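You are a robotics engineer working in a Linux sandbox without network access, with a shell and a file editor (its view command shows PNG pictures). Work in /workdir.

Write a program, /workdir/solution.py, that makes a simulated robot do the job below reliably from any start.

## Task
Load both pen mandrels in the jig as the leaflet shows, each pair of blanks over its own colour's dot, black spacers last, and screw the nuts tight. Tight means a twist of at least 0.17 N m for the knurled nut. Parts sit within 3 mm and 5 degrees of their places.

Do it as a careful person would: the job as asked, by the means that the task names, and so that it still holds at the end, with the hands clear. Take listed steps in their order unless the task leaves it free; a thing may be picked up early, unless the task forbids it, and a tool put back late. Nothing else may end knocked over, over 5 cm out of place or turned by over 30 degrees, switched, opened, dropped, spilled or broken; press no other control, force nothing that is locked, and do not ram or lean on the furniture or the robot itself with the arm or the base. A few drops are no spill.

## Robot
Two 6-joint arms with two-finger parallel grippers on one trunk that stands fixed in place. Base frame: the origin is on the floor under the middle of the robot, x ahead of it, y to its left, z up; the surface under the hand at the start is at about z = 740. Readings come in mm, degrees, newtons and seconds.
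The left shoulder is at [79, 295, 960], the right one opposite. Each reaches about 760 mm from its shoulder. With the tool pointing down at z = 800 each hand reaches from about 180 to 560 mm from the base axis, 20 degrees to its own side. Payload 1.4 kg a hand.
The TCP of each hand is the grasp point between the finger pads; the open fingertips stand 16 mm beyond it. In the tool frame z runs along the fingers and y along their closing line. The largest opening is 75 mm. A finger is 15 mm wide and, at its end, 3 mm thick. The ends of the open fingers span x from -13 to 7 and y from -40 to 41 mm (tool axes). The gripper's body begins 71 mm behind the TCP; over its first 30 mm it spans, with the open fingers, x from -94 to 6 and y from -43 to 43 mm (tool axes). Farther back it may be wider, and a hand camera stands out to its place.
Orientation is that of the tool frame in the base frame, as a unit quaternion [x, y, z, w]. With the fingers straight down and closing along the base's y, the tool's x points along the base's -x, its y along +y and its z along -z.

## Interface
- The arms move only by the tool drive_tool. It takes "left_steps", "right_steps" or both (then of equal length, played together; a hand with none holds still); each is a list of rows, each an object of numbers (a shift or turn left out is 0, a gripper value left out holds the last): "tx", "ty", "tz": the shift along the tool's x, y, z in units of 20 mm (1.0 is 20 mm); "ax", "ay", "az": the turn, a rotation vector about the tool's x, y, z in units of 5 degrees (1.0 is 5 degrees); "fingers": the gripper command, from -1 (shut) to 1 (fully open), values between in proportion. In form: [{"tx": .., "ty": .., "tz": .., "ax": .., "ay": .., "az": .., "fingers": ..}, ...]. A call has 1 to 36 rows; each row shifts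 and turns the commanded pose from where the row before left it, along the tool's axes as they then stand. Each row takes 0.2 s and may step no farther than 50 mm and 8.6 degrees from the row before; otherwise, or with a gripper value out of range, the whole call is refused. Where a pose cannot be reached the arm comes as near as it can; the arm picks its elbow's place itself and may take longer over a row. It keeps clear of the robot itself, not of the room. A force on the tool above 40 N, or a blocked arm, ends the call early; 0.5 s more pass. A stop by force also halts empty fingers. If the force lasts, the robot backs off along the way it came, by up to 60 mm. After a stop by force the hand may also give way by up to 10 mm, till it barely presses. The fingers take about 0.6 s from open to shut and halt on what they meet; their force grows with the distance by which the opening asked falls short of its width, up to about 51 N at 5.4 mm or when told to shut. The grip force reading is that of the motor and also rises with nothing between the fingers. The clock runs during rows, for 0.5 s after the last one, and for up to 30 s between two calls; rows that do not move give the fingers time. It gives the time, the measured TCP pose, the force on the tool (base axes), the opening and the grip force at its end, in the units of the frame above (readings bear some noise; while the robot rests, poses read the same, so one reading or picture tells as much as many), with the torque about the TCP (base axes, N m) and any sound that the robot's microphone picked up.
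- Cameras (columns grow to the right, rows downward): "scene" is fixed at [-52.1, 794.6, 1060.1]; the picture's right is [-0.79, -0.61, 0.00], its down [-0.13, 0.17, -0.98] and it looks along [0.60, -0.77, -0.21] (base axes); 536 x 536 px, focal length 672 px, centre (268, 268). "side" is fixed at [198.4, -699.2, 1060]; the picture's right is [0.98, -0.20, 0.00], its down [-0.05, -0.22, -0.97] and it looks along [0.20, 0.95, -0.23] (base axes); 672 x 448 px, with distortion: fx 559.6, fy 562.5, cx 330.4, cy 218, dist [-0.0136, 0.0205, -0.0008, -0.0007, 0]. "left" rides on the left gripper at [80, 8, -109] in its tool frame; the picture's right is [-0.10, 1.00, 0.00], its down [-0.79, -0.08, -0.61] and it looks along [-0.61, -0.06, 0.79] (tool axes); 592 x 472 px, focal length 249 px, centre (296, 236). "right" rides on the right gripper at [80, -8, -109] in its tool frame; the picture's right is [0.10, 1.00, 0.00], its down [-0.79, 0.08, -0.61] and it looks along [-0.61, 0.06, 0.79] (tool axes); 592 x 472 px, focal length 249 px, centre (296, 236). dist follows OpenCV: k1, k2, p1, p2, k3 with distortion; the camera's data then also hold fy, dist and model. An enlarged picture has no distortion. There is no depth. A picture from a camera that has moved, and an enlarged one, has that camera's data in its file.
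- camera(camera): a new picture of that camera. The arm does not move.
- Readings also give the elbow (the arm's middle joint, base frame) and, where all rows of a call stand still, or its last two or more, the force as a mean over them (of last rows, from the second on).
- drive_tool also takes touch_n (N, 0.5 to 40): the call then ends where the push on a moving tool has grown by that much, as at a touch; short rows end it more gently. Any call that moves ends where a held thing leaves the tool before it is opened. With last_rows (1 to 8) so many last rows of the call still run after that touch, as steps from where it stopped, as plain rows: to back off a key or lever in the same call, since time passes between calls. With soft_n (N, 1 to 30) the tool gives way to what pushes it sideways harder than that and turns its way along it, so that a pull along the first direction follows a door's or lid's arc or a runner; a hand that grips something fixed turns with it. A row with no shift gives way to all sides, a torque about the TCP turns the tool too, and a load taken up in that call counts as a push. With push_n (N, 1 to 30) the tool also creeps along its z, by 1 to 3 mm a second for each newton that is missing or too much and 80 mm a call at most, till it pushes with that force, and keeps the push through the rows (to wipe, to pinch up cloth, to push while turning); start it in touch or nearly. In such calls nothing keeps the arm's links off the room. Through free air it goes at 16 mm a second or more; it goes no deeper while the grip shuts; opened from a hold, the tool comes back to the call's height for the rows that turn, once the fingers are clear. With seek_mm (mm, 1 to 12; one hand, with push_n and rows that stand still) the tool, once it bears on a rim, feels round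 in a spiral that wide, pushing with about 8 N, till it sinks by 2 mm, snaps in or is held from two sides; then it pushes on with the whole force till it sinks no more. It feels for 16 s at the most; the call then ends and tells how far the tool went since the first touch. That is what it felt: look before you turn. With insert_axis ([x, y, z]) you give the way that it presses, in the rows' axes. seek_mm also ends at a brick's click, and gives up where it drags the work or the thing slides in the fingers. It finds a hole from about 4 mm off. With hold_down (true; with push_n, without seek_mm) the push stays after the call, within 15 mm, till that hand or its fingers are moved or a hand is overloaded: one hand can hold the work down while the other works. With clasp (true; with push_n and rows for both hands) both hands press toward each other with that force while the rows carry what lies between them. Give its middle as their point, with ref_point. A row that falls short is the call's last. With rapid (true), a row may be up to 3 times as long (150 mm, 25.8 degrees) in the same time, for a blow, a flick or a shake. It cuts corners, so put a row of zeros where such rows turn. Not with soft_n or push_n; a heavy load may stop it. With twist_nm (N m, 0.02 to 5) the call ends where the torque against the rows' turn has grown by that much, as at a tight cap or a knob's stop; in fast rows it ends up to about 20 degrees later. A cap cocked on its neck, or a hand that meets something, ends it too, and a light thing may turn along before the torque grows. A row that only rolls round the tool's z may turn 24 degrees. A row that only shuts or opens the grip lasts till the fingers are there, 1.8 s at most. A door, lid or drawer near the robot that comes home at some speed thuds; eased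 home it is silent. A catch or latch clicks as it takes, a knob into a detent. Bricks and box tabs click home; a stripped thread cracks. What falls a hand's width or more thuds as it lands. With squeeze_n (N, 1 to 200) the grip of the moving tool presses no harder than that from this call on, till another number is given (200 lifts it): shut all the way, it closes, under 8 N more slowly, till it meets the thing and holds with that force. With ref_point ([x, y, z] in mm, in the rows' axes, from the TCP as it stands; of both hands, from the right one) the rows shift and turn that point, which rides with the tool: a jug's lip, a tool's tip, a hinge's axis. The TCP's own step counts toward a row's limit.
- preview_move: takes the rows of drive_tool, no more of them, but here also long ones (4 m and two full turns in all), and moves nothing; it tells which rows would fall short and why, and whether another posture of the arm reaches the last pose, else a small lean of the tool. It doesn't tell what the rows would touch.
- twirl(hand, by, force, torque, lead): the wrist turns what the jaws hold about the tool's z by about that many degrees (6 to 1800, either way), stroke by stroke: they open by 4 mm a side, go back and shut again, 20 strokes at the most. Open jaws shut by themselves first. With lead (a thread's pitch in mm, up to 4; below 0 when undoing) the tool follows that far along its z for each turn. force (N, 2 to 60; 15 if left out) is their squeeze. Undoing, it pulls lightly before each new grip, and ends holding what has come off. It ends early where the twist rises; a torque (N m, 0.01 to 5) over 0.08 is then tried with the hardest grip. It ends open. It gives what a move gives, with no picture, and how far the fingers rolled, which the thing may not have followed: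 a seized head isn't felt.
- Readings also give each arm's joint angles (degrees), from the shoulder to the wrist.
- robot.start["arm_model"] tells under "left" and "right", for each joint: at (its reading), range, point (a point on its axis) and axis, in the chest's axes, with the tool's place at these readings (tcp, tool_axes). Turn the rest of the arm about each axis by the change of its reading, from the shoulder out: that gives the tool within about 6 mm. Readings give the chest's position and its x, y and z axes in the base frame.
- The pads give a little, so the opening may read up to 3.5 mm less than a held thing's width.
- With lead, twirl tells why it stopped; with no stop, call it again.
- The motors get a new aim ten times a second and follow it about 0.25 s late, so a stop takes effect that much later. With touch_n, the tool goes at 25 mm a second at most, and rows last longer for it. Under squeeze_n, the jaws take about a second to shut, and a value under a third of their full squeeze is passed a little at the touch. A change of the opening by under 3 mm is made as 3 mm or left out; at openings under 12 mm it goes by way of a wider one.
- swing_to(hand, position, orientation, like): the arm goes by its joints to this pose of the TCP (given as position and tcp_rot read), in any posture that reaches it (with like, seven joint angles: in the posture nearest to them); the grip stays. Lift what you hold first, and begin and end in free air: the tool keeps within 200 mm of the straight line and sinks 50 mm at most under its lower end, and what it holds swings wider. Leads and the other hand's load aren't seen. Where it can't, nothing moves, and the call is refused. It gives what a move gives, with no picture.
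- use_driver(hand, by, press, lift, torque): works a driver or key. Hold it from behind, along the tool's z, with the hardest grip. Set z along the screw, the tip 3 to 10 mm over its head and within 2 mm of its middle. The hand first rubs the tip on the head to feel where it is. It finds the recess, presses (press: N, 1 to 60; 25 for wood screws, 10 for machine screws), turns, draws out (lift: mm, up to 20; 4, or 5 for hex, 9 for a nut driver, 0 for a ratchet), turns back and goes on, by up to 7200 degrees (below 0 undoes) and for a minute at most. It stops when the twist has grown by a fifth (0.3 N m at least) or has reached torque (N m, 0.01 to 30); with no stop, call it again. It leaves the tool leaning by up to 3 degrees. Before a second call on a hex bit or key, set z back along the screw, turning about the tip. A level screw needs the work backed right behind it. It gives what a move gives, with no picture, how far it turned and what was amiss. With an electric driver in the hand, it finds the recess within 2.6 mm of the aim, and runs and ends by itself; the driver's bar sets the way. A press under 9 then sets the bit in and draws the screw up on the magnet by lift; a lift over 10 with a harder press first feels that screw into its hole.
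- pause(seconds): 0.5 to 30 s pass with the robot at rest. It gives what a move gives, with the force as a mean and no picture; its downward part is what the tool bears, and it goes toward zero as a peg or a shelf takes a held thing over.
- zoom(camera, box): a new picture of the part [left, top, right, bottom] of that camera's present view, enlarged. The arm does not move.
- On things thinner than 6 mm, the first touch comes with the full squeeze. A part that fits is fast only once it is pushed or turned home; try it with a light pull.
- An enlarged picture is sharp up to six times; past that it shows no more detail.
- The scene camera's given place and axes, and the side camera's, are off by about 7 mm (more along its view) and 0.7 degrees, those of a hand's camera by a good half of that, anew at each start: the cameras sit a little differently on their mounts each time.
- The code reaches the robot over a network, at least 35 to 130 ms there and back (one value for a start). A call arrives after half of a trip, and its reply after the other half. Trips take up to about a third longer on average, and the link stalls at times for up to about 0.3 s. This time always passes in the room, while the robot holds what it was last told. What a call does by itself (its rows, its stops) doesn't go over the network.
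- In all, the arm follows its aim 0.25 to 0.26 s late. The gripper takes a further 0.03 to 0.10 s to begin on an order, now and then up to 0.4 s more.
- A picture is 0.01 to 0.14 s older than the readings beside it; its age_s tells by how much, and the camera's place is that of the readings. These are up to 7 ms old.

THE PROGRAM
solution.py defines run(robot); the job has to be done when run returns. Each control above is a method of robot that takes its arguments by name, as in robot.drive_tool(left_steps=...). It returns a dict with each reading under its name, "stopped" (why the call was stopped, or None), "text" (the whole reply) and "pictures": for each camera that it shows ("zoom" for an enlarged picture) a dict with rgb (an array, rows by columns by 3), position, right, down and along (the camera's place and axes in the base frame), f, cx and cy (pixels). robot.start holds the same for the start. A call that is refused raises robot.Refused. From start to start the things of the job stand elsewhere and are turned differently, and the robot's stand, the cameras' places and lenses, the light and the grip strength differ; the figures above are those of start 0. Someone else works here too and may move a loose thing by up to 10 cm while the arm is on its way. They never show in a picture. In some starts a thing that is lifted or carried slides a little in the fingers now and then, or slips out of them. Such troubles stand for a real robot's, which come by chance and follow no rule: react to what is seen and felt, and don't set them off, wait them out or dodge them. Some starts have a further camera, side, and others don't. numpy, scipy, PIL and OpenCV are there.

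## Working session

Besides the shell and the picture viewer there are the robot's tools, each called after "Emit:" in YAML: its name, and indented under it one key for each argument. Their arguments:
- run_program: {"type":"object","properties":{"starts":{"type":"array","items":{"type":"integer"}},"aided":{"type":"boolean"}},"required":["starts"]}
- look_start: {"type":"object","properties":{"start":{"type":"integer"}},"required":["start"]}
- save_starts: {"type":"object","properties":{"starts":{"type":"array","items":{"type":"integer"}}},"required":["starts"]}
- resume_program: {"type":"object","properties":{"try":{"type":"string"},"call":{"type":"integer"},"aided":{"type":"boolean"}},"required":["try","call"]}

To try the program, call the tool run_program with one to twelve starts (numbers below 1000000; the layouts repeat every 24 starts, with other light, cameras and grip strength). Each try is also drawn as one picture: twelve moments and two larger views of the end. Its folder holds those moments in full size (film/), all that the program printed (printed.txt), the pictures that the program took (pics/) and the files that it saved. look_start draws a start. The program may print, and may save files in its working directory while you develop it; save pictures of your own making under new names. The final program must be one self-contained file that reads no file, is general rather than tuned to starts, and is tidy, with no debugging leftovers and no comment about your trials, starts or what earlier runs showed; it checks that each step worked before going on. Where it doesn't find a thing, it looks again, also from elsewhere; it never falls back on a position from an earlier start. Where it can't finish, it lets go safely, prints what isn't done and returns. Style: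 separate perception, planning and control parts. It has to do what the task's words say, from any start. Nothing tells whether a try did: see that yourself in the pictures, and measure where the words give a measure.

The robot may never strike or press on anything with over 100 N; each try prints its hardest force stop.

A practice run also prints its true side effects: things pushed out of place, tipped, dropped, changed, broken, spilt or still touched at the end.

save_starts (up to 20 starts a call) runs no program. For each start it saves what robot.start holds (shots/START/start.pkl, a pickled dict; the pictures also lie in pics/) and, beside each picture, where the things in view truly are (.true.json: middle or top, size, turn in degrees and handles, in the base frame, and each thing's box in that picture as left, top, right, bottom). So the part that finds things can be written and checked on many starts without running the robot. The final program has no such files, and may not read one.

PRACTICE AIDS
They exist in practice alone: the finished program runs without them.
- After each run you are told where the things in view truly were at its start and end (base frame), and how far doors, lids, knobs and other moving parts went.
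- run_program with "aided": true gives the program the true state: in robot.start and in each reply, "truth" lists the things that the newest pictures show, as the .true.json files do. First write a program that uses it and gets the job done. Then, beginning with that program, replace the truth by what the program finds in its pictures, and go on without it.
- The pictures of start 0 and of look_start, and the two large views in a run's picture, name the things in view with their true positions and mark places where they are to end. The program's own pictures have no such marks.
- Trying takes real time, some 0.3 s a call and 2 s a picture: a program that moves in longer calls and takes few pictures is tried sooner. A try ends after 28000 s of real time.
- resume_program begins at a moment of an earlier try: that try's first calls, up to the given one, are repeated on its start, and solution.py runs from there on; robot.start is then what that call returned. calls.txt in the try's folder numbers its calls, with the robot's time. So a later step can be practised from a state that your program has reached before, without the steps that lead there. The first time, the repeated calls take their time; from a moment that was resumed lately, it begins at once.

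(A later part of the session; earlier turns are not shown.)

Emit:
run_program:
  starts: [240,241,242,243,244,245,246,247,248,249,250,251]

```text
start 240: the program ran to its end; ended at 1850 s after 956 calls; force stops 0; side effects: none; picture: runs/080_start240/film.png
truly, at the start (base frame, mm): pen mandrel middle [486.0, 350.0, 871.0], turned -90.0 degrees; steel bushing middle [390.0, 17.0, 745.0], turned -148.0 degrees; purple pen blank middle [404.0, 116.0, 765.0], turned -113.0 degrees; brass bushing middle [403.0, -38.0, 746.0], turned -87.0 degrees; purple pen blank middle [300.0, 341.0, 765.0], turned -142.0 degrees; steel bushing middle [318.0, -14.0, 745.0], turned 45.0 degrees; black spacer middle [289.0, -52.0, 748.0], turned -99.0 degrees; pen mandrel middle [554.0, 350.0, 871.0], turned -90.0 degrees; steel bushing middle [366.0, -24.0, 745.0], turned 74.0 degrees; yellow pen blank middle [395.0, 262.0, 765.0], turned 150.0 degrees; brass bushing middle [395.0, 177.0, 746.0], turned -77.0 degrees; yellow pen blank middle [338.0, 39.0, 765.0], turned -7.0 degrees; steel bushing middle [334.0, 80.0, 745.0], turned -108.0 degrees; black spacer middle [454.0, -39.0, 748.0], turned -95.0 degrees; knurled nut middle [298.0, -175.0, 745.0], turned 119.0 degrees; knurled nut middle [407.0, -80.0, 745.0], turned -141.0 degrees
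truly, at the end (base frame, mm): pen mandrel middle [490.0, 45.0, 870.0], turned -153.0 degrees; steel bushing middle [490.0, 155.0, 952.0], turned -130.0 degrees; purple pen blank middle [490.0, 155.0, 860.0], turned -88.0 degrees; brass bushing middle [490.0, 155.0, 891.0], turned -49.0 degrees; purple pen blank middle [490.0, 155.0, 922.0], turned -91.0 degrees; steel bushing middle [490.0, 45.0, 952.0], turned 62.0 degrees; black spacer middle [490.0, 45.0, 966.0], turned -73.0 degrees; pen mandrel middle [490.0, 155.0, 870.0], turned -94.0 degrees; steel bushing middle [490.0, 155.0, 829.0], turned 48.0 degrees; yellow pen blank middle [490.0, 45.0, 860.0], turned -1.0 degrees; brass bushing middle [490.0, 45.0, 891.0], turned -92.0 degrees; yellow pen blank middle [490.0, 45.0, 922.0], turned 88.0 degrees; steel bushing middle [490.0, 45.0, 829.0], turned -85.0 degrees; black spacer middle [490.0, 155.0, 966.0], turned -98.0 degrees; knurled nut middle [490.0, 155.0, 979.0], turned 169.0 degrees; knurled nut middle [490.0, 45.0, 979.0], turned -148.0 degrees
Setback: the brass is not seen where it should be.
Both mandrels are loaded and their nuts are tight.

start 241: the program ran to its end; ended at 2182 s after 1083 calls; force stops 0; side effects: none; picture: runs/080_start241/film.png
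truly, at the start (base frame, mm): pen mandrel middle [486.0, 250.0, 871.0], turned -90.0 degrees; steel bushing middle [405.0, -113.0, 745.0], turned -97.0 degrees; purple pen blank middle [593.0, 15.0, 765.0], turned -11.0 degrees; brass bushing middle [404.0, -44.0, 746.0], turned -16.0 degrees; purple pen blank middle [385.0, 220.0, 765.0], turned -44.0 degrees; steel bushing middle [393.0, 95.0, 745.0], turned 90.0 degrees; black spacer middle [444.0, -259.0, 748.0], turned 51.0 degrees; pen mandrel middle [554.0, 250.0, 871.0], turned -90.0 degrees; steel bushing middle [303.0, -62.0, 745.0], turned -12.0 degrees; yellow pen blank middle [443.0, -153.0, 765.0], turned 100.0 degrees; brass bushing middle [344.0, -154.0, 746.0], turned -154.0 degrees; yellow pen blank middle [405.0, 56.0, 765.0], turned -41.0 degrees; steel bushing middle [578.0, -23.0, 745.0], turned -145.0 degrees; black spacer middle [386.0, -186.0, 748.0], turned 126.0 degrees; knurled nut middle [435.0, -208.0, 745.0], turned -114.0 degrees; knurled nut middle [281.0, -286.0, 745.0], turned 158.0 degrees
truly, at the end (base frame, mm): pen mandrel middle [490.0, 55.0, 870.0], turned -94.0 degrees; steel bushing middle [490.0, -55.0, 829.0], turned -87.0 degrees; purple pen blank middle [490.0, 55.0, 922.0], turned 88.0 degrees; brass bushing middle [490.0, -55.0, 891.0], turned -39.0 degrees; purple pen blank middle [490.0, 55.0, 860.0], turned 0.0 degrees; steel bushing middle [490.0, 55.0, 952.0], turned 79.0 degrees; black spacer middle [490.0, 55.0, 966.0], turned 66.0 degrees; pen mandrel middle [490.0, -55.0, 871.0], turned -154.0 degrees; steel bushing middle [490.0, 55.0, 829.0], turned 17.0 degrees; yellow pen blank middle [490.0, -55.0, 922.0], turned 89.0 degrees; brass bushing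 middle [490.0, 55.0, 891.0], turned -129.0 degrees; yellow pen blank middle [490.0, -55.0, 860.0], turned -89.0 degrees; steel bushing middle [490.0, -55.0, 952.0], turned 161.0 degrees; black spacer middle [490.0, -55.0, 966.0], turned 129.0 degrees; knurled nut middle [490.0, -55.0, 979.0], turned -96.0 degrees; knurled nut middle [490.0, 55.0, 979.0], turned -163.0 degrees
Setback: the left arm was stopped: stopped in row 21 (left hand): the held thing left the tool; the commanded pose is now the measured one.
Both mandrels are loaded and their nuts are tight.

start 242: the program ran to its end; ended at 2134 s after 1071 calls; force stops 0; side effects: none; picture: runs/080_start242/film.png
truly, at the start (base frame, mm): pen mandrel middle [436.0, 250.0, 871.0], turned -90.0 degrees; steel bushing middle [307.0, -233.0, 745.0], turned -101.0 degrees; purple pen blank middle [306.0, 4.0, 765.0], turned -99.0 degrees; brass bushing middle [552.0, 95.0, 746.0], turned -155.0 degrees; purple pen blank middle [369.0, 164.0, 765.0], turned -127.0 degrees; steel bushing middle [313.0, 54.0, 745.0], turned 170.0 degrees; black spacer middle [245.0, -203.0, 748.0], turned 44.0 degrees; pen mandrel middle [504.0, 250.0, 871.0], turned -90.0 degrees; steel bushing middle [597.0, -10.0, 745.0], turned 73.0 degrees; yellow pen blank middle [236.0, 223.0, 765.0], turned 7.0 degrees; brass bushing middle [429.0, -140.0, 746.0], turned -136.0 degrees; yellow pen blank middle [295.0, 164.0, 765.0], turned 106.0 degrees; steel bushing middle [523.0, -44.0, 745.0], turned 120.0 degrees; black spacer middle [351.0, -213.0, 748.0], turned 166.0 degrees; knurled nut middle [308.0, -171.0, 745.0], turned -172.0 degrees; knurled nut middle [560.0, -227.0, 745.0], turned -99.0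 degrees
truly, at the end (base frame, mm): pen mandrel middle [440.0, -55.0, 871.0], turned -153.0 degrees; steel bushing middle [440.0, 55.0, 829.0], turned -76.0 degrees; purple pen blank middle [440.0, 55.0, 922.0], turned -1.0 degrees; brass bushing middle [440.0, -55.0, 891.0], turned -119.0 degrees; purple pen blank middle [440.0, 55.0, 860.0], turned -91.0 degrees; steel bushing middle [440.0, -55.0, 829.0], turned 175.0 degrees; black spacer middle [440.0, -55.0, 966.0], turned 84.0 degrees; pen mandrel middle [440.0, 55.0, 870.0], turned -154.0 degrees; steel bushing middle [440.0, -55.0, 952.0], turned 52.0 degrees; yellow pen blank middle [440.0, -55.0, 860.0], turned -90.0 degrees; brass bushing middle [440.0, 55.0, 891.0], turned -118.0 degrees; yellow pen blank middle [440.0, -55.0, 922.0], turned 1.0 degrees; steel bushing middle [440.0, 55.0, 952.0], turned 59.0 degrees; black spacer middle [440.0, 55.0, 966.0], turned 160.0 degrees; knurled nut middle [440.0, 55.0, 979.0], turned -129.0 degrees; knurled nut middle [440.0, -55.0, 979.0], turned -69.0 degrees
Both mandrels are loaded and their nuts are tight.

start 243: the program ran to its end; ended at 1468 s after 849 calls; force stops 0; side effects: pm spacer2f on the floor; picture: runs/080_start243/film.png
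truly, at the start (base frame, mm): pen mandrel middle [486.0, 200.0, 871.0], turned -90.0 degrees; steel bushing middle [608.0, -274.0, 745.0], turned 39.0 degrees; purple pen blank middle [623.0, 215.0, 765.0], turned -19.0 degrees; brass bushing middle [594.0, 17.0, 746.0], turned -144.0 degrees; purple pen blank middle [522.0, 104.0, 765.0], turned -113.0 degrees; steel bushing middle [398.0, -51.0, 745.0], turned 32.0 degrees; black spacer middle [369.0, -306.0, 748.0], turned -65.0 degrees; pen mandrel middle [554.0, 200.0, 871.0], turned -90.0 degrees; steel bushing middle [634.0, 51.0, 745.0], turned -38.0 degrees; yellow pen blank middle [390.0, -99.0, 765.0], turned 171.0 degrees; brass bushing middle [276.0, -91.0, 746.0], turned -77.0 degrees; yellow pen blank middle [316.0, 188.0, 765.0], turned 6.0 degrees; steel bushing middle [441.0, -264.0, 745.0], turned 129.0 degrees; black spacer middle [569.0, -230.0, 748.0], turned 178.0 degrees; knurled nut middle [306.0, -233.0, 745.0], turned 23.0 degrees; knurled nut middle [422.0, -214.0, 745.0], turned 133.0 degrees
truly, at the end (base frame, mm): pen mandrel middle [490.0, 5.0, 871.0], turned -93.0 degrees; steel bushing middle [490.0, -105.0, 952.0], turned 55.0 degrees; purple pen blank middle [490.0, 5.0, 922.0], turned 3.0 degrees; brass bushing middle [490.0, -105.0, 891.0], turned -154.0 degrees; purple pen blank middle [490.0, 5.0, 860.0], turned -88.0 degrees; steel bushing middle [490.0, 5.0, 829.0], turned 53.0 degrees; black spacer middle [369.0, -306.0, 748.0], turned -65.0 degrees; pen mandrel middle [490.0, -105.0, 871.0], turned -153.0 degrees; steel bushing middle [490.0, 5.0, 952.0], turned -50.0 degrees; yellow pen blank middle [490.0, -105.0, 860.0], turned -178.0 degrees; brass bushing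 middle [490.0, 5.0, 891.0], turned -50.0 degrees; yellow pen blank middle [490.0, -105.0, 922.0], turned -86.0 degrees; steel bushing middle [490.0, -105.0, 829.0], turned 144.0 degrees; black spacer middle [523.0, -246.0, 7.0], turned 150.0 degrees; knurled nut middle [306.0, -233.0, 745.0], turned 23.0 degrees; knurled nut middle [422.0, -214.0, 745.0], turned 133.0 degrees
Setback: the right arm was stopped: stopped in row 18 (right hand): the held thing left the tool; the commanded pose is now the measured one.
The job is not done: a thing is not found again (spacer).
The purple side still lacks: spacer, nut.
The yellow side still lacks: spacer, nut.

start 244: the program ran to its end; ended at 1833 s after 948 calls; force stops 0; side effects: none; picture: runs/080_start244/film.png
truly, at the start (base frame, mm): pen mandrel middle [626.0, -202.0, 871.0], turned -135.0 degrees; steel bushing middle [580.0, -424.0, 745.0], turned -26.0 degrees; purple pen blank middle [337.0, -336.0, 765.0], turned -70.0 degrees; brass bushing middle [433.0, -528.0, 746.0], turned 165.0 degrees; purple pen blank middle [396.0, -169.0, 765.0], turned -123.0 degrees; steel bushing middle [306.0, -609.0, 745.0], turned -179.0 degrees; black spacer middle [241.0, -305.0, 748.0], turned -176.0 degrees; pen mandrel middle [675.0, -250.0, 871.0], turned -135.0 degrees; steel bushing middle [354.0, -463.0, 745.0], turned -74.0 degrees; yellow pen blank middle [395.0, -575.0, 765.0], turned 126.0 degrees; brass bushing middle [421.0, -265.0, 746.0], turned -164.0 degrees; yellow pen blank middle [423.0, -124.0, 765.0], turned 116.0 degrees; steel bushing middle [334.0, -491.0, 745.0], turned -65.0 degrees; black spacer middle [354.0, -292.0, 748.0], turned -80.0 degrees; knurled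 nut middle [301.0, -549.0, 745.0], turned -99.0 degrees; knurled nut middle [493.0, -462.0, 745.0], turned 28.0 degrees
truly, at the end (base frame, mm): pen mandrel middle [491.0, -343.0, 871.0], turned -139.0 degrees; steel bushing middle [413.0, -421.0, 952.0], turned -104.0 degrees; purple pen blank middle [491.0, -343.0, 922.0], turned -44.0 degrees; brass bushing middle [491.0, -343.0, 891.0], turned 178.0 degrees; purple pen blank middle [491.0, -343.0, 860.0], turned 136.0 degrees; steel bushing middle [491.0, -343.0, 829.0], turned -134.0 degrees; black spacer middle [413.0, -421.0, 966.0], turned -116.0 degrees; pen mandrel middle [414.0, -421.0, 871.0], turned -139.0 degrees; steel bushing middle [491.0, -343.0, 952.0], turned -55.0 degrees; yellow pen blank middle [413.0, -421.0, 860.0], turned 134.0 degrees; brass bushing middle [413.0, -421.0, 891.0], turned -86.0 degrees; yellow pen blank middle [413.0, -421.0, 922.0], turned 45.0 degrees; steel bushing middle [413.0, -421.0, 829.0], turned -49.0 degrees; black spacer middle [491.0, -343.0, 966.0], turned -133.0 degrees; knurled nut middle [491.0, -343.0, 979.0], turned -37.0 degrees; knurled nut middle [414.0, -421.0, 979.0], turned -35.0 degrees
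Setback: the brass is not seen where it should be.
Both mandrels are loaded and their nuts are tight.

start 245: the program ran to its end; ended at 2268 s after 1094 calls; force stops 0; side effects: none; picture: runs/080_start245/film.png
truly, at the start (base frame, mm): pen mandrel middle [486.0, 200.0, 871.0], turned -90.0 degrees; steel bushing middle [592.0, -183.0, 745.0], turned -151.0 degrees; purple pen blank middle [324.0, -73.0, 765.0], turned 102.0 degrees; brass bushing middle [387.0, -93.0, 746.0], turned -80.0 degrees; purple pen blank middle [412.0, 134.0, 765.0], turned 61.0 degrees; steel bushing middle [573.0, 30.0, 745.0], turned 22.0 degrees; black spacer middle [336.0, -294.0, 748.0], turned 31.0 degrees; pen mandrel middle [554.0, 200.0, 871.0], turned -90.0 degrees; steel bushing middle [399.0, 22.0, 745.0], turned -27.0 degrees; yellow pen blank middle [325.0, 201.0, 765.0], turned 143.0 degrees; brass bushing middle [366.0, -39.0, 746.0], turned -163.0 degrees; yellow pen blank middle [547.0, 278.0, 765.0], turned 120.0 degrees; steel bushing middle [470.0, -206.0, 745.0], turned 174.0 degrees; black spacer middle [294.0, -115.0, 748.0], turned 64.0 degrees; knurled nut middle [427.0, -306.0, 745.0], turned -51.0 degrees; knurled nut middle [584.0, -109.0, 745.0], turned 103.0 degrees
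truly, at the end (base frame, mm): pen mandrel middle [490.0, 5.0, 870.0], turned -93.0 degrees; steel bushing middle [490.0, -105.0, 952.0], turned -141.0 degrees; purple pen blank middle [490.0, 5.0, 922.0], turned -180.0 degrees; brass bushing middle [490.0, -105.0, 891.0], turned -113.0 degrees; purple pen blank middle [490.0, 5.0, 860.0], turned 92.0 degrees; steel bushing middle [490.0, 5.0, 952.0], turned -15.0 degrees; black spacer middle [490.0, -105.0, 966.0], turned 87.0 degrees; pen mandrel middle [490.0, -105.0, 870.0], turned -154.0 degrees; steel bushing middle [490.0, 5.0, 829.0], turned -5.0 degrees; yellow pen blank middle [490.0, -105.0, 860.0], turned 90.0 degrees; brass bushing middle [490.0, 5.0, 891.0], turned -142.0 degrees; yellow pen blank middle [490.0, -105.0, 922.0], turned -89.0 degrees; steel bushing middle [490.0, -105.0, 829.0], turned 177.0 degrees; black spacer middle [490.0, 5.0, 966.0], turned 82.0 degrees; knurled nut middle [490.0, -105.0, 979.0], turned -13.0 degrees; knurled nut middle [490.0, 5.0, 979.0], turned 42.0 degrees
Setback: the right arm was stopped: stopped in row 15 (right hand): the held thing left the tool; the commanded pose is now the measured one.
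Setback: the steel slid in the fingers.
Setback: the left arm was stopped: stopped in row 27 (left hand): the held thing left the tool; the commanded pose is now the measured one.
Both mandrels are loaded and their nuts are tight.

start 246: the program ran to its end; ended at 2084 s after 1061 calls; force stops 0; side effects: none; picture: runs/080_start246/film.png
truly, at the start (base frame, mm): pen mandrel middle [486.0, 200.0, 871.0], turned -90.0 degrees; steel bushing middle [524.0, 82.0, 745.0], turned 88.0 degrees; purple pen blank middle [477.0, 96.0, 765.0], turned 114.0 degrees; brass bushing middle [502.0, -295.0, 746.0], turned -108.0 degrees; purple pen blank middle [567.0, 129.0, 765.0], turned 46.0 degrees; steel bushing middle [618.0, -115.0, 745.0], turned 176.0 degrees; black spacer middle [363.0, -208.0, 748.0], turned 107.0 degrees; pen mandrel middle [554.0, 200.0, 871.0], turned -90.0 degrees; steel bushing middle [648.0, -230.0, 745.0], turned 158.0 degrees; yellow pen blank middle [297.0, -7.0, 765.0], turned -131.0 degrees; brass bushing middle [576.0, -169.0, 746.0], turned -72.0 degrees; yellow pen blank middle [423.0, 246.0, 765.0], turned -94.0 degrees; steel bushing middle [417.0, -174.0, 745.0], turned -51.0 degrees; black spacer middle [584.0, -41.0, 748.0], turned 139.0 degrees; knurled nut middle [362.0, -141.0, 745.0], turned 120.0 degrees; knurled nut middle [394.0, -55.0, 745.0], turned 96.0 degrees
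truly, at the end (base frame, mm): pen mandrel middle [490.0, 5.0, 871.0], turned -93.0 degrees; steel bushing middle [490.0, 5.0, 952.0], turned 72.0 degrees; purple pen blank middle [490.0, 5.0, 860.0], turned 92.0 degrees; brass bushing middle [490.0, -105.0, 891.0], turned -90.0 degrees; purple pen blank middle [490.0, 5.0, 922.0], turned 90.0 degrees; steel bushing middle [490.0, 5.0, 829.0], turned -178.0 degrees; black spacer middle [490.0, -105.0, 966.0], turned 107.0 degrees; pen mandrel middle [490.0, -105.0, 870.0], turned -153.0 degrees; steel bushing middle [490.0, -105.0, 952.0], turned 173.0 degrees; yellow pen blank middle [490.0, -105.0, 860.0], turned -178.0 degrees; brass bushing middle [490.0, 5.0, 891.0], turned -74.0 degrees; yellow pen blank middle [490.0, -105.0, 922.0], turned 1.0 degrees; steel bushing middle [490.0, -105.0, 829.0], turned -47.0 degrees; black spacer middle [490.0, 5.0, 966.0], turned 124.0 degrees; knurled nut middle [490.0, -105.0, 979.0], turned 110.0 degrees; knurled nut middle [490.0, 5.0, 979.0], turned 98.0 degrees
Both mandrels are loaded and their nuts are tight.

start 247: the program ran to its end; ended at 1960 s after 956 calls; force stops 0; side effects: none; picture: runs/080_start247/film.png
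truly, at the start (base frame, mm): pen mandrel middle [436.0, 200.0, 871.0], turned -90.0 degrees; steel bushing middle [564.0, -232.0, 745.0], turned 40.0 degrees; purple pen blank middle [298.0, 67.0, 765.0], turned 80.0 degrees; brass bushing middle [528.0, 49.0, 746.0], turned 37.0 degrees; purple pen blank middle [341.0, -163.0, 765.0], turned -99.0 degrees; steel bushing middle [248.0, 154.0, 745.0], turned 144.0 degrees; black spacer middle [351.0, -307.0, 748.0], turned 100.0 degrees; pen mandrel middle [504.0, 200.0, 871.0], turned -90.0 degrees; steel bushing middle [299.0, -27.0, 745.0], turned -40.0 degrees; yellow pen blank middle [293.0, 114.0, 765.0], turned 123.0 degrees; brass bushing middle [304.0, -302.0, 746.0], turned -123.0 degrees; yellow pen blank middle [544.0, -20.0, 765.0], turned 178.0 degrees; steel bushing middle [286.0, -78.0, 745.0], turned -7.0 degrees; black spacer middle [352.0, -119.0, 748.0], turned 58.0 degrees; knurled nut middle [258.0, -118.0, 745.0], turned 78.0 degrees; knurled nut middle [523.0, -178.0, 745.0], turned 153.0 degrees
truly, at the end (base frame, mm): pen mandrel middle [440.0, 5.0, 871.0], turned -93.0 degrees; steel bushing middle [440.0, 5.0, 829.0], turned 65.0 degrees; purple pen blank middle [440.0, 5.0, 860.0], turned 3.0 degrees; brass bushing middle [440.0, -105.0, 891.0], turned 84.0 degrees; purple pen blank middle [440.0, 5.0, 922.0], turned -176.0 degrees; steel bushing middle [440.0, -105.0, 952.0], turned 93.0 degrees; black spacer middle [440.0, -105.0, 966.0], turned 92.0 degrees; pen mandrel middle [440.0, -105.0, 870.0], turned -154.0 degrees; steel bushing middle [440.0, -105.0, 829.0], turned -73.0 degrees; yellow pen blank middle [440.0, -105.0, 860.0], turned 0.0 degrees; brass bushing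 middle [440.0, 5.0, 891.0], turned -146.0 degrees; yellow pen blank middle [440.0, -105.0, 922.0], turned 90.0 degrees; steel bushing middle [440.0, 5.0, 952.0], turned 13.0 degrees; black spacer middle [440.0, 5.0, 966.0], turned 72.0 degrees; knurled nut middle [440.0, 5.0, 979.0], turned 147.0 degrees; knurled nut middle [440.0, -105.0, 979.0], turned -178.0 degrees
Both mandrels are loaded and their nuts are tight.

start 248: the program ran to its end; ended at 2122 s after 1053 calls; force stops 0; side effects: none; picture: runs/080_start248/film.png
truly, at the start (base frame, mm): pen mandrel middle [486.0, 300.0, 871.0], turned -90.0 degrees; steel bushing middle [415.0, -154.0, 745.0], turned 14.0 degrees; purple pen blank middle [299.0, 263.0, 765.0], turned 109.0 degrees; brass bushing middle [389.0, -201.0, 746.0], turned 128.0 degrees; purple pen blank middle [367.0, 84.0, 765.0], turned -121.0 degrees; steel bushing middle [574.0, 25.0, 745.0], turned 9.0 degrees; black spacer middle [296.0, -88.0, 748.0], turned 74.0 degrees; pen mandrel middle [554.0, 300.0, 871.0], turned -90.0 degrees; steel bushing middle [311.0, 155.0, 745.0], turned -104.0 degrees; yellow pen blank middle [508.0, 229.0, 765.0], turned 141.0 degrees; brass bushing middle [271.0, 113.0, 746.0], turned 21.0 degrees; yellow pen blank middle [456.0, 208.0, 765.0], turned 169.0 degrees; steel bushing middle [429.0, -66.0, 745.0], turned 129.0 degrees; black spacer middle [568.0, 125.0, 748.0], turned 112.0 degrees; knurled nut middle [498.0, -192.0, 745.0], turned -93.0 degrees; knurled nut middle [453.0, -125.0, 745.0], turned 83.0 degrees
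truly, at the end (base frame, mm): pen mandrel middle [490.0, 105.0, 871.0], turned -94.0 degrees; steel bushing middle [490.0, -5.0, 829.0], turned 11.0 degrees; purple pen blank middle [490.0, 105.0, 922.0], turned -180.0 degrees; brass bushing middle [490.0, -4.0, 891.0], turned 144.0 degrees; purple pen blank middle [490.0, 105.0, 860.0], turned -90.0 degrees; steel bushing middle [490.0, 105.0, 829.0], turned 41.0 degrees; black spacer middle [490.0, 105.0, 966.0], turned 108.0 degrees; pen mandrel middle [490.0, -5.0, 871.0], turned -154.0 degrees; steel bushing middle [490.0, 105.0, 952.0], turned -68.0 degrees; yellow pen blank middle [490.0, -4.0, 860.0], turned -177.0 degrees; brass bushing middle [490.0, 105.0, 891.0], turned 81.0 degrees; yellow pen blank middle [490.0, -4.0, 922.0], turned -177.0 degrees; steel bushing middle [490.0, -4.0, 952.0], turned 121.0 degrees; black spacer middle [490.0, -5.0, 966.0], turned 131.0 degrees; knurled nut middle [490.0, -5.0, 979.0], turned -78.0 degrees; knurled nut middle [490.0, 105.0, 979.0], turned 123.0 degrees
Both mandrels are loaded and their nuts are tight.

start 249: the program ran to its end; ended at 1509 s after 910 calls; force stops 0; side effects: pm spacer2f on the floor; picture: runs/080_start249/film.png
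truly, at the start (base frame, mm): pen mandrel middle [486.0, 200.0, 871.0], turned -90.0 degrees; steel bushing middle [600.0, -50.0, 745.0], turned -65.0 degrees; purple pen blank middle [630.0, 288.0, 765.0], turned -79.0 degrees; brass bushing middle [530.0, -274.0, 746.0], turned -96.0 degrees; purple pen blank middle [320.0, 12.0, 765.0], turned 105.0 degrees; steel bushing middle [344.0, -29.0, 745.0], turned 119.0 degrees; black spacer middle [323.0, -230.0, 748.0], turned 116.0 degrees; pen mandrel middle [554.0, 200.0, 871.0], turned -90.0 degrees; steel bushing middle [295.0, -193.0, 745.0], turned 23.0 degrees; yellow pen blank middle [289.0, 149.0, 765.0], turned -87.0 degrees; brass bushing middle [408.0, 60.0, 746.0], turned 108.0 degrees; yellow pen blank middle [391.0, 246.0, 765.0], turned 153.0 degrees; steel bushing middle [373.0, -72.0, 745.0], turned 36.0 degrees; black spacer middle [561.0, 21.0, 748.0], turned -34.0 degrees; knurled nut middle [379.0, -139.0, 745.0], turned 88.0 degrees; knurled nut middle [675.0, -243.0, 745.0], turned -64.0 degrees
truly, at the end (base frame, mm): pen mandrel middle [490.0, 5.0, 871.0], turned -93.0 degrees; steel bushing middle [490.0, 5.0, 829.0], turned -70.0 degrees; purple pen blank middle [490.0, 5.0, 922.0], turned -88.0 degrees; brass bushing middle [490.0, 5.0, 891.0], turned -65.0 degrees; purple pen blank middle [490.0, 5.0, 860.0], turned 4.0 degrees; steel bushing middle [490.0, 5.0, 952.0], turned 130.0 degrees; black spacer middle [490.0, -105.0, 966.0], turned 87.0 degrees; pen mandrel middle [490.0, -105.0, 871.0], turned -153.0 degrees; steel bushing middle [490.0, -105.0, 952.0], turned -44.0 degrees; yellow pen blank middle [490.0, -105.0, 922.0], turned -177.0 degrees; brass bushing middle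 [490.0, -105.0, 891.0], turned 83.0 degrees; yellow pen blank middle [490.0, -105.0, 860.0], turned 91.0 degrees; steel bushing middle [490.0, -105.0, 829.0], turned 9.0 degrees; black spacer middle [272.0, -9.0, 7.0], turned -174.0 degrees; knurled nut middle [379.0, -139.0, 745.0], turned 88.0 degrees; knurled nut middle [675.0, -243.0, 745.0], turned -64.0 degrees
Setback: the left arm was stopped: stopped in row 35 (left hand): the held thing left the tool; the commanded pose is now the measured one.
The job is not done: a thing is not found again (spacer).
The purple side still lacks: spacer, nut.
The yellow side still lacks: nut.

start 250: the program ran to its end; ended at 2094 s after 1097 calls; force stops 0; side effects: none; picture: runs/080_start250/film.png
truly, at the start (base frame, mm): pen mandrel middle [536.0, 300.0, 871.0], turned -90.0 degrees; steel bushing middle [412.0, -55.0, 745.0], turned 156.0 degrees; purple pen blank middle [391.0, 221.0, 765.0], turned -135.0 degrees; brass bushing middle [491.0, -121.0, 746.0], turned -13.0 degrees; purple pen blank middle [439.0, 342.0, 765.0], turned 117.0 degrees; steel bushing middle [397.0, -133.0, 745.0], turned -35.0 degrees; black spacer middle [458.0, -78.0, 748.0], turned -97.0 degrees; pen mandrel middle [604.0, 300.0, 871.0], turned -90.0 degrees; steel bushing middle [415.0, -17.0, 745.0], turned 154.0 degrees; yellow pen blank middle [381.0, 106.0, 765.0], turned -117.0 degrees; brass bushing middle [362.0, -123.0, 746.0], turned 67.0 degrees; yellow pen blank middle [377.0, 312.0, 765.0], turned -174.0 degrees; steel bushing middle [603.0, -93.0, 745.0], turned -145.0 degrees; black spacer middle [631.0, 54.0, 748.0], turned 119.0 degrees; knurled nut middle [434.0, -210.0, 745.0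], turned -6.0 degrees; knurled nut middle [548.0, 211.0, 745.0], turned -123.0 degrees
truly, at the end (base frame, mm): pen mandrel middle [540.0, 105.0, 871.0], turned -94.0 degrees; steel bushing middle [540.0, -5.0, 829.0], turned 168.0 degrees; purple pen blank middle [540.0, 105.0, 860.0], turned -89.0 degrees; brass bushing middle [540.0, -5.0, 891.0], turned -12.0 degrees; purple pen blank middle [540.0, 105.0, 922.0], turned 90.0 degrees; steel bushing middle [540.0, 105.0, 952.0], turned -2.0 degrees; black spacer middle [540.0, -5.0, 966.0], turned -88.0 degrees; pen mandrel middle [540.0, -5.0, 871.0], turned -153.0 degrees; steel bushing middle [540.0, 105.0, 829.0], turned -162.0 degrees; yellow pen blank middle [540.0, -5.0, 860.0], turned -89.0 degrees; brass bushing middle [540.0, 105.0, 891.0], turned 87.0 degrees; yellow pen blank middle [540.0, -5.0, 922.0], turned 90.0 degrees; steel bushing middle [540.0, -5.0, 952.0], turned -133.0 degrees; black spacer middle [540.0, 105.0, 966.0], turned 156.0 degrees; knurled nut middle [540.0, -5.0, 979.0], turned -17.0 degrees; knurled nut middle [540.0, 105.0, 979.0], turned -149.0 degrees
Trying again: the rod is not seen to run through the steel.
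Both mandrels are loaded and their nuts are tight.

start 251: the program ran to its end; ended at 2028 s after 995 calls; force stops 0; side effects: none; picture: runs/080_start251/film.png
truly, at the start (base frame, mm): pen mandrel middle [436.0, 250.0, 871.0], turned -90.0 degrees; steel bushing middle [569.0, -19.0, 745.0], turned -83.0 degrees; purple pen blank middle [304.0, -138.0, 765.0], turned -109.0 degrees; brass bushing middle [232.0, -175.0, 746.0], turned -163.0 degrees; purple pen blank middle [504.0, 359.0, 765.0], turned 124.0 degrees; steel bushing middle [344.0, -231.0, 745.0], turned -106.0 degrees; black spacer middle [402.0, -216.0, 748.0], turned -76.0 degrees; pen mandrel middle [504.0, 250.0, 871.0], turned -90.0 degrees; steel bushing middle [360.0, 213.0, 745.0], turned -87.0 degrees; yellow pen blank middle [576.0, 324.0, 765.0], turned 21.0 degrees; brass bushing middle [330.0, -75.0, 746.0], turned 177.0 degrees; yellow pen blank middle [321.0, -16.0, 765.0], turned -30.0 degrees; steel bushing middle [490.0, -196.0, 745.0], turned 123.0 degrees; black spacer middle [531.0, -67.0, 748.0], turned -29.0 degrees; knurled nut middle [368.0, -122.0, 745.0], turned -87.0 degrees; knurled nut middle [595.0, -115.0, 745.0], turned -150.0 degrees
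truly, at the end (base frame, mm): pen mandrel middle [440.0, -55.0, 871.0], turned -154.0 degrees; steel bushing middle [440.0, 55.0, 952.0], turned -98.0 degrees; purple pen blank middle [440.0, 55.0, 860.0], turned 1.0 degrees; brass bushing middle [440.0, -55.0, 891.0], turned -124.0 degrees; purple pen blank middle [440.0, 55.0, 922.0], turned 90.0 degrees; steel bushing middle [440.0, -55.0, 952.0], turned -109.0 degrees; black spacer middle [440.0, -55.0, 966.0], turned -62.0 degrees; pen mandrel middle [440.0, 55.0, 871.0], turned -154.0 degrees; steel bushing middle [440.0, 55.0, 829.0], turned -86.0 degrees; yellow pen blank middle [440.0, -55.0, 922.0], turned -180.0 degrees; brass bushing middle [440.0, 55.0, 891.0], turned -165.0 degrees; yellow pen blank middle [440.0, -55.0, 860.0], turned -89.0 degrees; steel bushing middle [440.0, -54.0, 829.0], turned 145.0 degrees; black spacer middle [440.0, 55.0, 966.0], turned -62.0 degrees; knurled nut middle [440.0, -55.0, 979.0], turned -72.0 degrees; knurled nut middle [440.0, 55.0, 979.0], turned -143.0 degrees
Setback: the left arm was stopped: stopped in row 22 (left hand): the held thing left the tool; the commanded pose is now the measured one.
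Setback: the left arm fell short.
Both mandrels are loaded and their nuts are tight.
```

```bash
cd /workdir; cp solution.py /tmp/solution_080.py; rm -rf /tmp/src_080; cp -r src /tmp/src_080; ls -t dev | head -30; grep -n "def carry" -A45 src/g_skills.py | head -120; grep -n "CARRIED" src/*.py
```

```text
x_b2.py
lint.py
x_inj2.py
ev_synth.py
ev_reach.py
coststat.py
x_creep.py
x_sq.py
ev_tip6.py
ev_tip5.py
ev_tip4.py
ev_tip3.py
ev_tip2.py
ev_tip1.py
ev_tip0.py
ev_eng.py
ev_push.py
build.py
ev_corner.py
ev_moved.py
x_cont.py
rd
x_b1.py
dry.py
x_drop.py
x_full.py
hooks.py
ev_pp.py
ev_perch.py
x_nut.py
119:    def carry(self, pose):
120-        """Take the held thing through free air, to this pose of the tool."""
121-        self.arm.travel(self.arm.reach(pose), self.watch_mandrel if self.arm.load.kind == "mandrel" else None)
122-
123-    def holding(self, pose):
124-        """The tool's pose that puts the held thing at this one."""
125-        return pose @ np.linalg.inv(self.arm.load.pose)
126-
127-    # ---- Taking
128-
129-    def close_on(self, body, grip):
130-        """Shut the fingers, which pull the body into line with their pads."""
131-        arm = self.arm
132-        arm.shut(SQUEEZE.get(body.kind, USUAL_SQUEEZE))
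133-        least, most = [body.height if grip.endwise else width_of(body, askew) for askew in (0, 45 * bool(grip.askew))]
134-        if not least - 4 < arm.gap < most + 2.5:
135-            raise Trouble(f"the fingers did not close on the {body.kind} as they should")
136-        arm.load = load = body.posed(np.linalg.inv(arm.pose) @ body.pose)
137-        if not grip.endwise:
138-            pinch = load.point([0, 0, grip.height])
139-            axes = turned(np.degrees(np.cross(load.axes[:, 2], unit(load.axes[:, 2] * [1, 0, 1])))) @ load.axes
140-            askew = wrap(bearing(axes[1]), 90) * (body.kind in BLANKS and not grip.askew)
141-            arm.load = replace(load, at=pinch * [1, 0, 1] - grip.height * axes[:, 2], axes=axes @ yawed(askew))
142-        self.gripped = arm.load
143-
144-    def lift(self, part, grip, height):
145-        """Raise a part just gripped; if it has slid in the fingers, set it back."""
146-        arm = self.arm
147-        arm.straight(shifted(arm.pose, height * UP))
148-        if hidden_share(arm.chain, arm.pose[None, None], arm.held, self.world.solids()) <= HALF_HIDDEN:
149-            self.look_at_load(45 * bool(grip.askew))
150-        if arm.load.local(grip.pinch)[2] > part.height + 1.5:
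151-            arm.straight(shifted(arm.pose, min(part.middle[2] - arm.held.middle[2], 0) * UP), step=7)
152-            arm.open(arm.gap + 2 * JAW_ROOM)
153-            self.world.bodies.append(part)
154-            arm.back_off()
155-            raise Retry(f"the {part.kind} slid in the fingers")
156-
157-    def raise_mandrel(self):
158-        """Lift the held mandrel over rack and jig."""
159-        arm = self.arm
160-        for _ in range(3):
161-            arm.straight(shifted(arm.pose, max(CARRIED - arm.held.at[2], 0) * UP))
162-            self.look_at_load()
163-            if self.held_at > HIGHEST_HOLD:
164-                break
src/g_skills.py:10:CARRIED = TABLE + JIG_HEIGHT + 14                        # the height of a carried mandrel's lower end
src/g_skills.py:161:            arm.straight(shifted(arm.pose, max(CARRIED - arm.held.at[2], 0) * UP))
src/g_skills.py:165:            if arm.held.at[2] > CARRIED - 8:
src/g_skills.py:315:        arm.straight(shifted(arm.pose, max(CARRIED - arm.held.at[2], 0) * UP))
src/g_skills.py:319:        arm.travel(arm.reach(self.holding(shifted(pose, (CARRIED - TABLE) * UP))))
src/g_skills.py:343:                arm.straight(shifted(arm.pose, (CARRIED - TABLE) * UP))
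```

View /workdir/runs/080_start249/film.png

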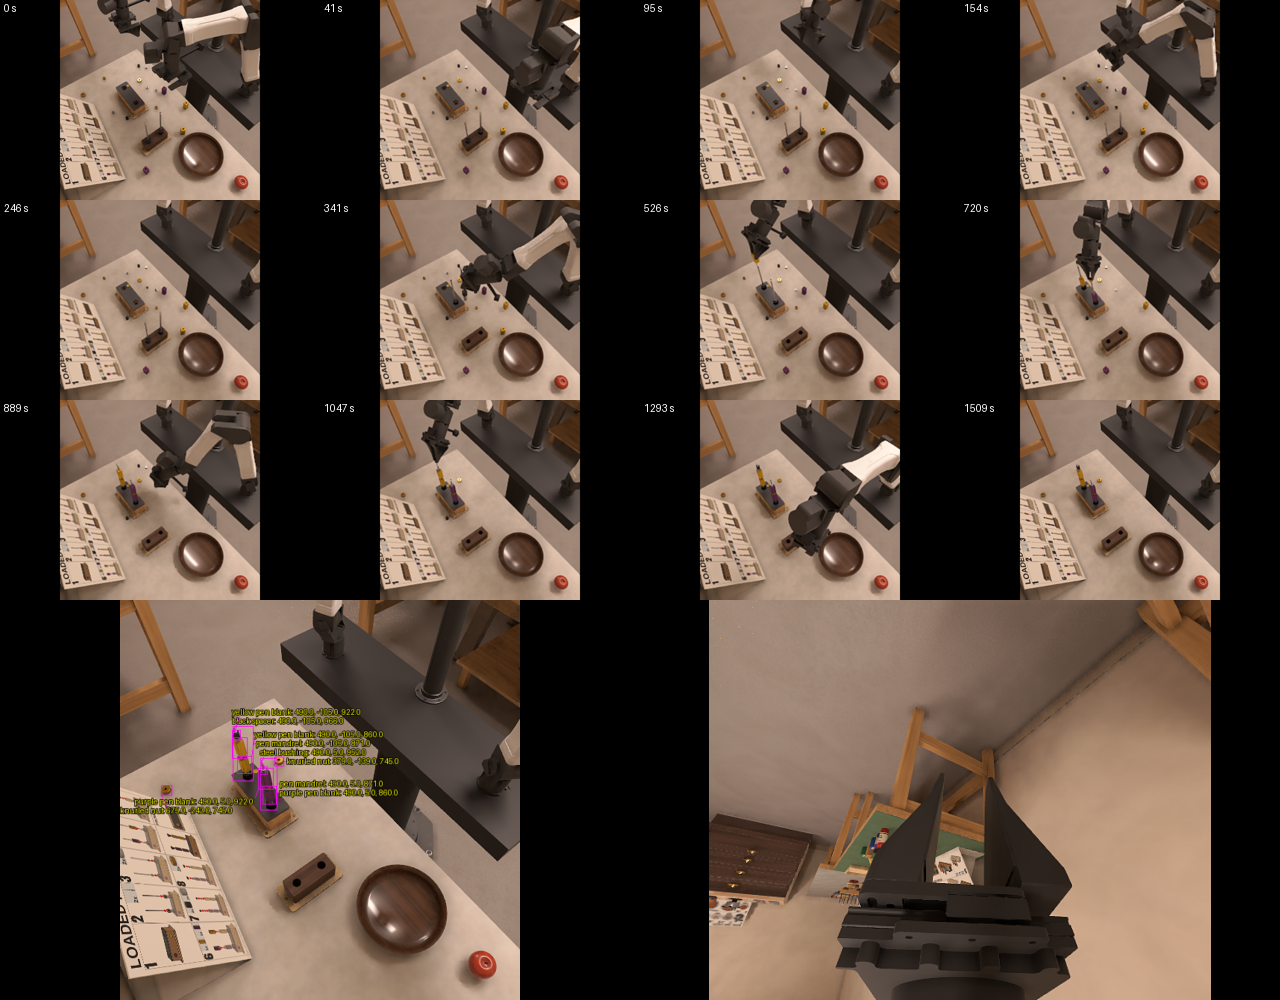

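View /workdir/runs/080_start243/film.png

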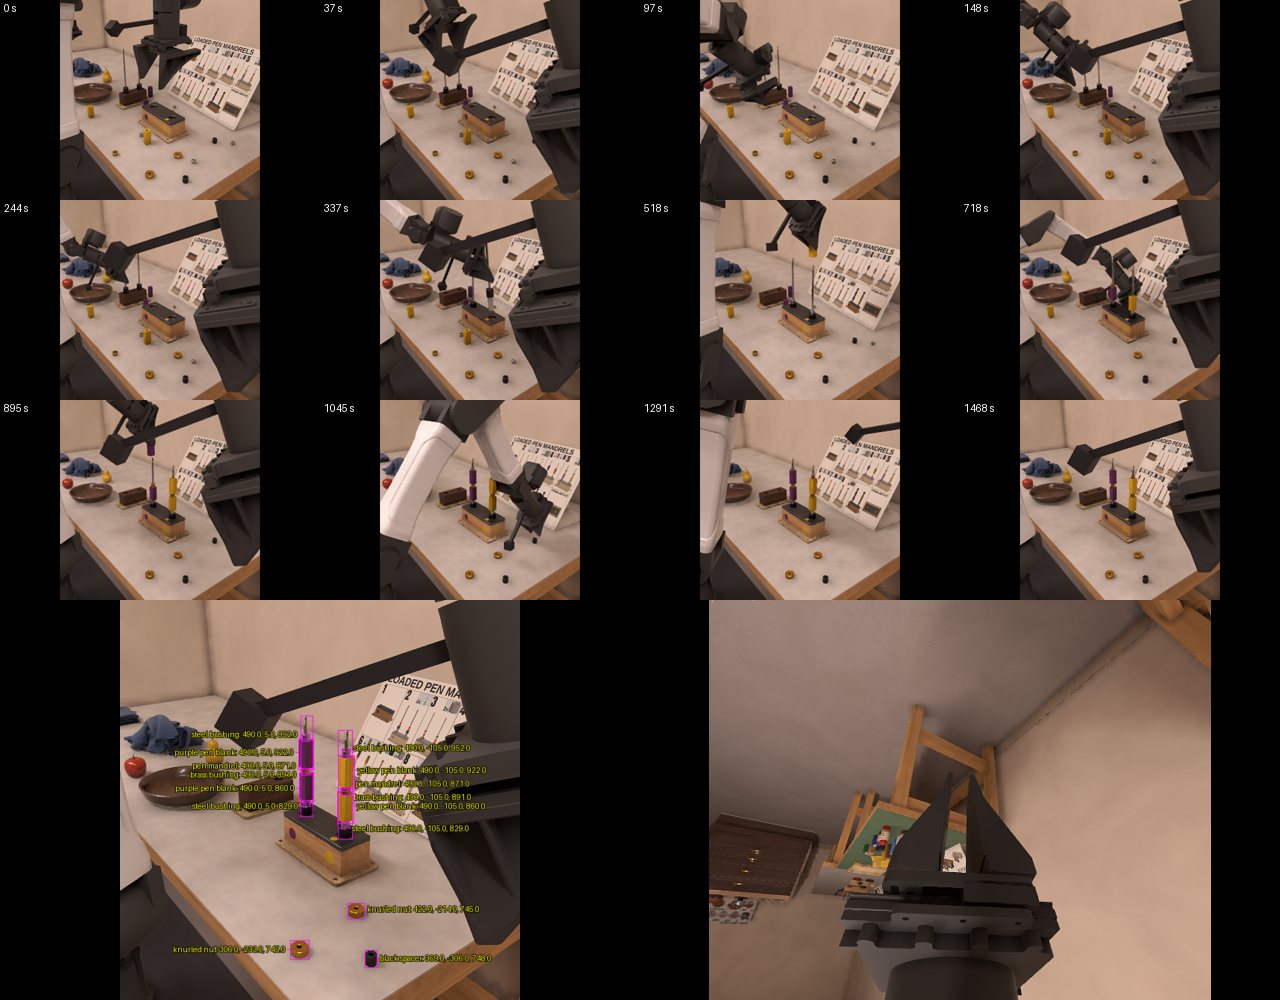

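```bash
cd /workdir; grep -n "def travel" -B2 -A62 src/e_control.py; grep -n "def route" -A70 src/d_planning.py; sed -n 1,20p src/g_skills.py
```

```text
235-            self.straight(max(options, key=lambda option: option[0])[1])
236-
237:    def travel(self, goal, watch=None):
238-        """Go through free air to these joint readings; watch is called after each short stage."""
239-        self.resync()
240-        way = route(self.chain, self.joints, goal, self.world.solids(), self.gap, self.load)
241-        if way is None:
242-            raise Barred(f"the {self.side} arm has no free way")
243-        if watch:
244-            rows = paced(way, 25)
245-            gone = np.linalg.norm(np.diff(self.chain.pose(rows)[:, :3, 3], axis=0), axis=1).cumsum()
246-            for stage in np.split(rows, np.flatnonzero(np.diff(gone // STAGE, prepend=0)) + 1):
247-                self.glide(stage)
248-                watch()
249-        else:
250-            self.follow(way[1:])
251-            self.drift += 0.2 * np.clip(goal - self.joints, -1, 1) * (np.abs(goal - way[-2]) > 1.5)
252-
253-    def reach(self, pose):
254-        """Joint readings for a pose near the present one, or else in the usual posture."""
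255-        for near in (self.joints, None)[::1 if level_distance(pose[:3, 3], self.pose[:3, 3]) < 100 else -1]:
256-            joints, reached = self.chain.solve(pose, near)
257-            if reached:
258-                return joints
259-        raise Barred(f"the {self.side} arm can't reach its goal")
260-
261-    def rise(self):
262-        """From the start, straight up to over the tallest thing."""
263-        place = self.pose[:3, 3] * [1, 1, 0] + (TABLE + 312) * UP
264-        axes = tool_axes(bearing(place - self.chain.points[0]), 22)
265-        self.follow([self.chain.solve(pose_of(place, axes), self.joints)[0]])
266-
267-    def park(self):
268-        """Out of the other arm's way."""
269-        outward = np.sign(self.chain.points[0, 1]) * 60
270-        place = self.chain.points[0] * [1, 1, 0] + 290 * heading(outward) + (TABLE + 315) * UP
271-        goal = self.chain.solve(pose_of(place, tool_axes(outward, 20)))[0]
272-        if span(goal, self.joints) > 60:
273-            self.travel(goal)
274-
275-    # ---- Fingers
276-
277-    def work_fingers(self, fingers, **options):
278-        with suppress(Stopped):                          # a stop halts the fingers, but eases the arm
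279-            return self.send([{"fingers": fingers}, {}], **options)
280-        self.send([{"fingers": fingers}, {}], **options)
281-
282-    def open(self, gap=FULL_GAP):
283-        self.load = None
284-        self.work_fingers(2 * min(gap / FULL_GAP, 1.0) - 1)
285-
286-    def shut(self, force):
287-        self.work_fingers(-1.0, squeeze_n=force)
185:def route(chain, start, goal, solids, gap, load=None, margin=22.0):
186-    """Joint poses from start to goal that keep the margin; near their ends, as much of it as can be gained."""
187-    ends = clearance(chain, np.array([start, goal]), solids, gap, load)
188-    places = chain.pose(np.array([start, goal]))[:, :3, 3]
189-
190-    def free(joints):
191-        away = np.linalg.norm(chain.pose(joints)[:, None, :3, 3] - places, axis=-1)
192-        return clearance(chain, joints, solids, gap, load) >= np.minimum(margin, (ends - 1.5 + gain * away).min(1))
193-
194-    def passable(a, b):
195-        return free(np.linspace(a, b, int(span(a, b) / 14) + 3)[1:-1]).all()
196-
197-    def shortened(way):
198-        last = next(k for k in range(len(way) - 1, 0, -1) if k == 1 or passable(way[0], way[k]))
199-        return [way[0]] + (shortened(way[last:]) if last < len(way) - 1 else [way[last]])
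200-
201-    random = np.random.default_rng(0)
202-    for gain, count in ((0.2, 300), (0.08, 300), (0.08, 900)):
203-        if passable(start, goal):
204-            return [start, goal]
205-        share = np.clip(random.uniform(-0.4, 1.4, (count, 1)), 0, 1)
206-        scatter = (random.normal(size=(count, 6)) - [0, 0.8, 0, 0, 0, 0]) * [0.4, 1, 1, 0.4, 0.4, 0.3]
207-        scatter *= random.uniform(2, 28, (count, 1))
208-        scatter[:, 3] -= scatter[:, 1:3].sum(1) * random.uniform(0.5, 1, count)   # the hand keeps most of its lean
209-        nodes = np.clip(start + share * (goal - start) + scatter, *chain.limits.T)
210-        nodes = np.vstack([start, goal, nodes[free(nodes)]])
211-        tightness = clearance(chain, nodes, solids, gap, load).clip(10) ** -2.0
212-        costs, checked = (span(nodes[:, None], nodes) ** 2 + 60 ** 2) * (tightness + tightness[:, None]), set()
213-        for _ in range(200):
214-            before = dijkstra(costs, indices=1, return_predecessors=True)[1]
215-            if before[0] < 0:
216-                break
217-            way = [0]
218-            while way[-1] != 1:
219-                way.append(before[way[-1]])
220-            barred = [pair for pair in zip(way, way[1:]) if pair not in checked and not passable(*nodes[list(pair)])]
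221-            if not barred:
222-                return shortened(nodes[way])
223-            checked.update(zip(way, way[1:]))
224-            for a, b in barred:
225-                costs[a, b] = costs[b, a] = 0
226-    return None
227-
228-
229-def paced(way, step):
230-    """Joint poses along a way, at most step apart, easing in and out."""
231-    lengths = np.r_[0, np.cumsum([max(span(a, b), np.abs(a - b).sum() * step / 7.5) for a, b in zip(way, way[1:])])]
232-    marks = [0.0]
233-    while marks[-1] < lengths[-1] or len(marks) < 2:
234-        corner = np.abs(lengths - marks[-1]).min()
235-        marks.append(min(lengths[-1], marks[-1] + min(step, step / 3 + corner / 2)))
236-    return np.stack([np.interp(marks[1:], lengths, column) for column in np.transpose(way)], -1)
237-
238-
239-# ---- Places to look from ---------------------------------------------------------------
240-
241-OVER_FLOOR = 6.0 * UP                                    # where a small part would show
242-
243-
244-def perches_of(fixture):
245-    """Places over the top and the foot of the jig or the rack, where a dropped part may come to rest."""
246-    (x, y, _, _, top), (foot_x, foot_y, _, _, foot) = prisms(fixture)
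247-    plate = [(u, v, top) for u, v in product(evenly(x - 8, 17), evenly(y - 8, 17))]
248-    ledge = [(u, v, foot) for u, v in product(evenly(foot_x - 7, 17), evenly(foot_y - 7, 17)) if abs(u) > x or abs(v) > y]
249-    return fixture.point(plate + ledge) + OVER_FLOOR
250-
251-
252-def in_sight(chain, joints, points, solids):
253-    """How well each pose's wide view would show each point, from 0 to 1."""
254-    cameras = chain.pose(joints) @ chain.mount()
255-    rays = points - cameras[:, None, :3, 3]

# ======================================================================================
# Skills
# ======================================================================================

LOOSE_SQUEEZE, GENTLE_SQUEEZE, USUAL_SQUEEZE, FULL_SQUEEZE = 1, 10, 22, 200
SQUEEZE = {"mandrel": FULL_SQUEEZE, "nut": 30}
SNUG, TIGHT = 0.13, 0.28                                 # N m; the job asks for 0.17 at least
NUT_GAP = 46.0
CARRIED = TABLE + JIG_HEIGHT + 14                        # the height of a carried mandrel's lower end
HIGHEST_HOLD = 148.0                                     # on a mandrel; from higher, its hexagon is out of sight
HANGING_HOLD = 172.0                                     # from here up, its tip clears the palm of an upright hand
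READY = 7.0                                              # over the tip, which a held part then leaves in sight


def tip_of(stack, bare=MANDREL - 40):
    """A mandrel with the piece to aim by: its tip, or the spacer right under it."""
    if stack.needs == "nut":
        low = stack.filled - HEIGHTS["spacer"]
        return replace(stack.bodies[0], feature=partial(raised_contour, kind="spacer", low=low), pivot=low + 8)
```

```bash
cd /workdir; for r in 079_start231 080_start243 080_start249; do echo $r; ls runs/$r/pics | wc -l; done; ls runs/080_start243/pics | tail -5; grep -l "left the tool" runs/*/printed.txt | wc -l; ls runs/*/readings.txt | wc -l; grep -l "left the tool" runs/*/detail.txt | wc -l; f=$(grep -l "left the tool" runs/07*/detail.txt | head -1); echo $f; grep -B6 -A3 -m1 "left the tool" $f | cut -c1-260; head -3 $(dirname $f)/readings.txt | cut -c1-400
```

```text
079_start231
444
080_start243
752
080_start249
776
905_zoom.png
906_zoom.json
906_zoom.png
907_zoom.json
907_zoom.png
17
217
39
runs/070_start141/detail.txt
   lowered 131 of 155 [-0.7  0.3 -1.9]
   seated 0.85 [ 2.09 -1.05 -0.46] yaw 3
  > purple [574.   5.] r tilt 52 lean 0 askew 0 az 0.0 90.0 cost 6.2 [310.  20.] call 292 see 113 t 507
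   pick [-0.96  1.54 -0.18]
   load [ 0.   0.  -0.8] [-0.3 -0.4  0.1] 0.93
   !2 deliver put_down put_down carry travel follow glide glide drive send call 311 see 116 gap [32.8, 0.0]
Setback: the right arm was stopped: stopped in row 36 (right hand): the held thing left the tool; the commanded pose is now the measured one.
   review 2 [('purple', array([284., -20., 750.]), True, 57, 0.94)] []
  > purple [576.  57.] r tilt 57 lean -10 askew 0 az 90.0 0.0 cost 28.4 [ 450. -120.] call 325 see 130 t 576
   pick [  9.48 -18.45 -18.04]
1 3.4 drive l n14  p[ 294.1  155.  1052.4] F[ 2. -0.  1.] T[-0.04  0.01  0.03] gap 75.0 g 0  
2 6.3 drive r n12  p[ 299.2 -145.4 1051.7] F[ 2. -0.  2.] T[-0.02  0.02 -0.02] gap 75.0 g 0  
3 7.1 swing r n0  p[ 299.3 -145.5 1051.6] F[2. 1. 1.] T[ 0.02  0.05 -0.02] gap 75.0 g 0  
```

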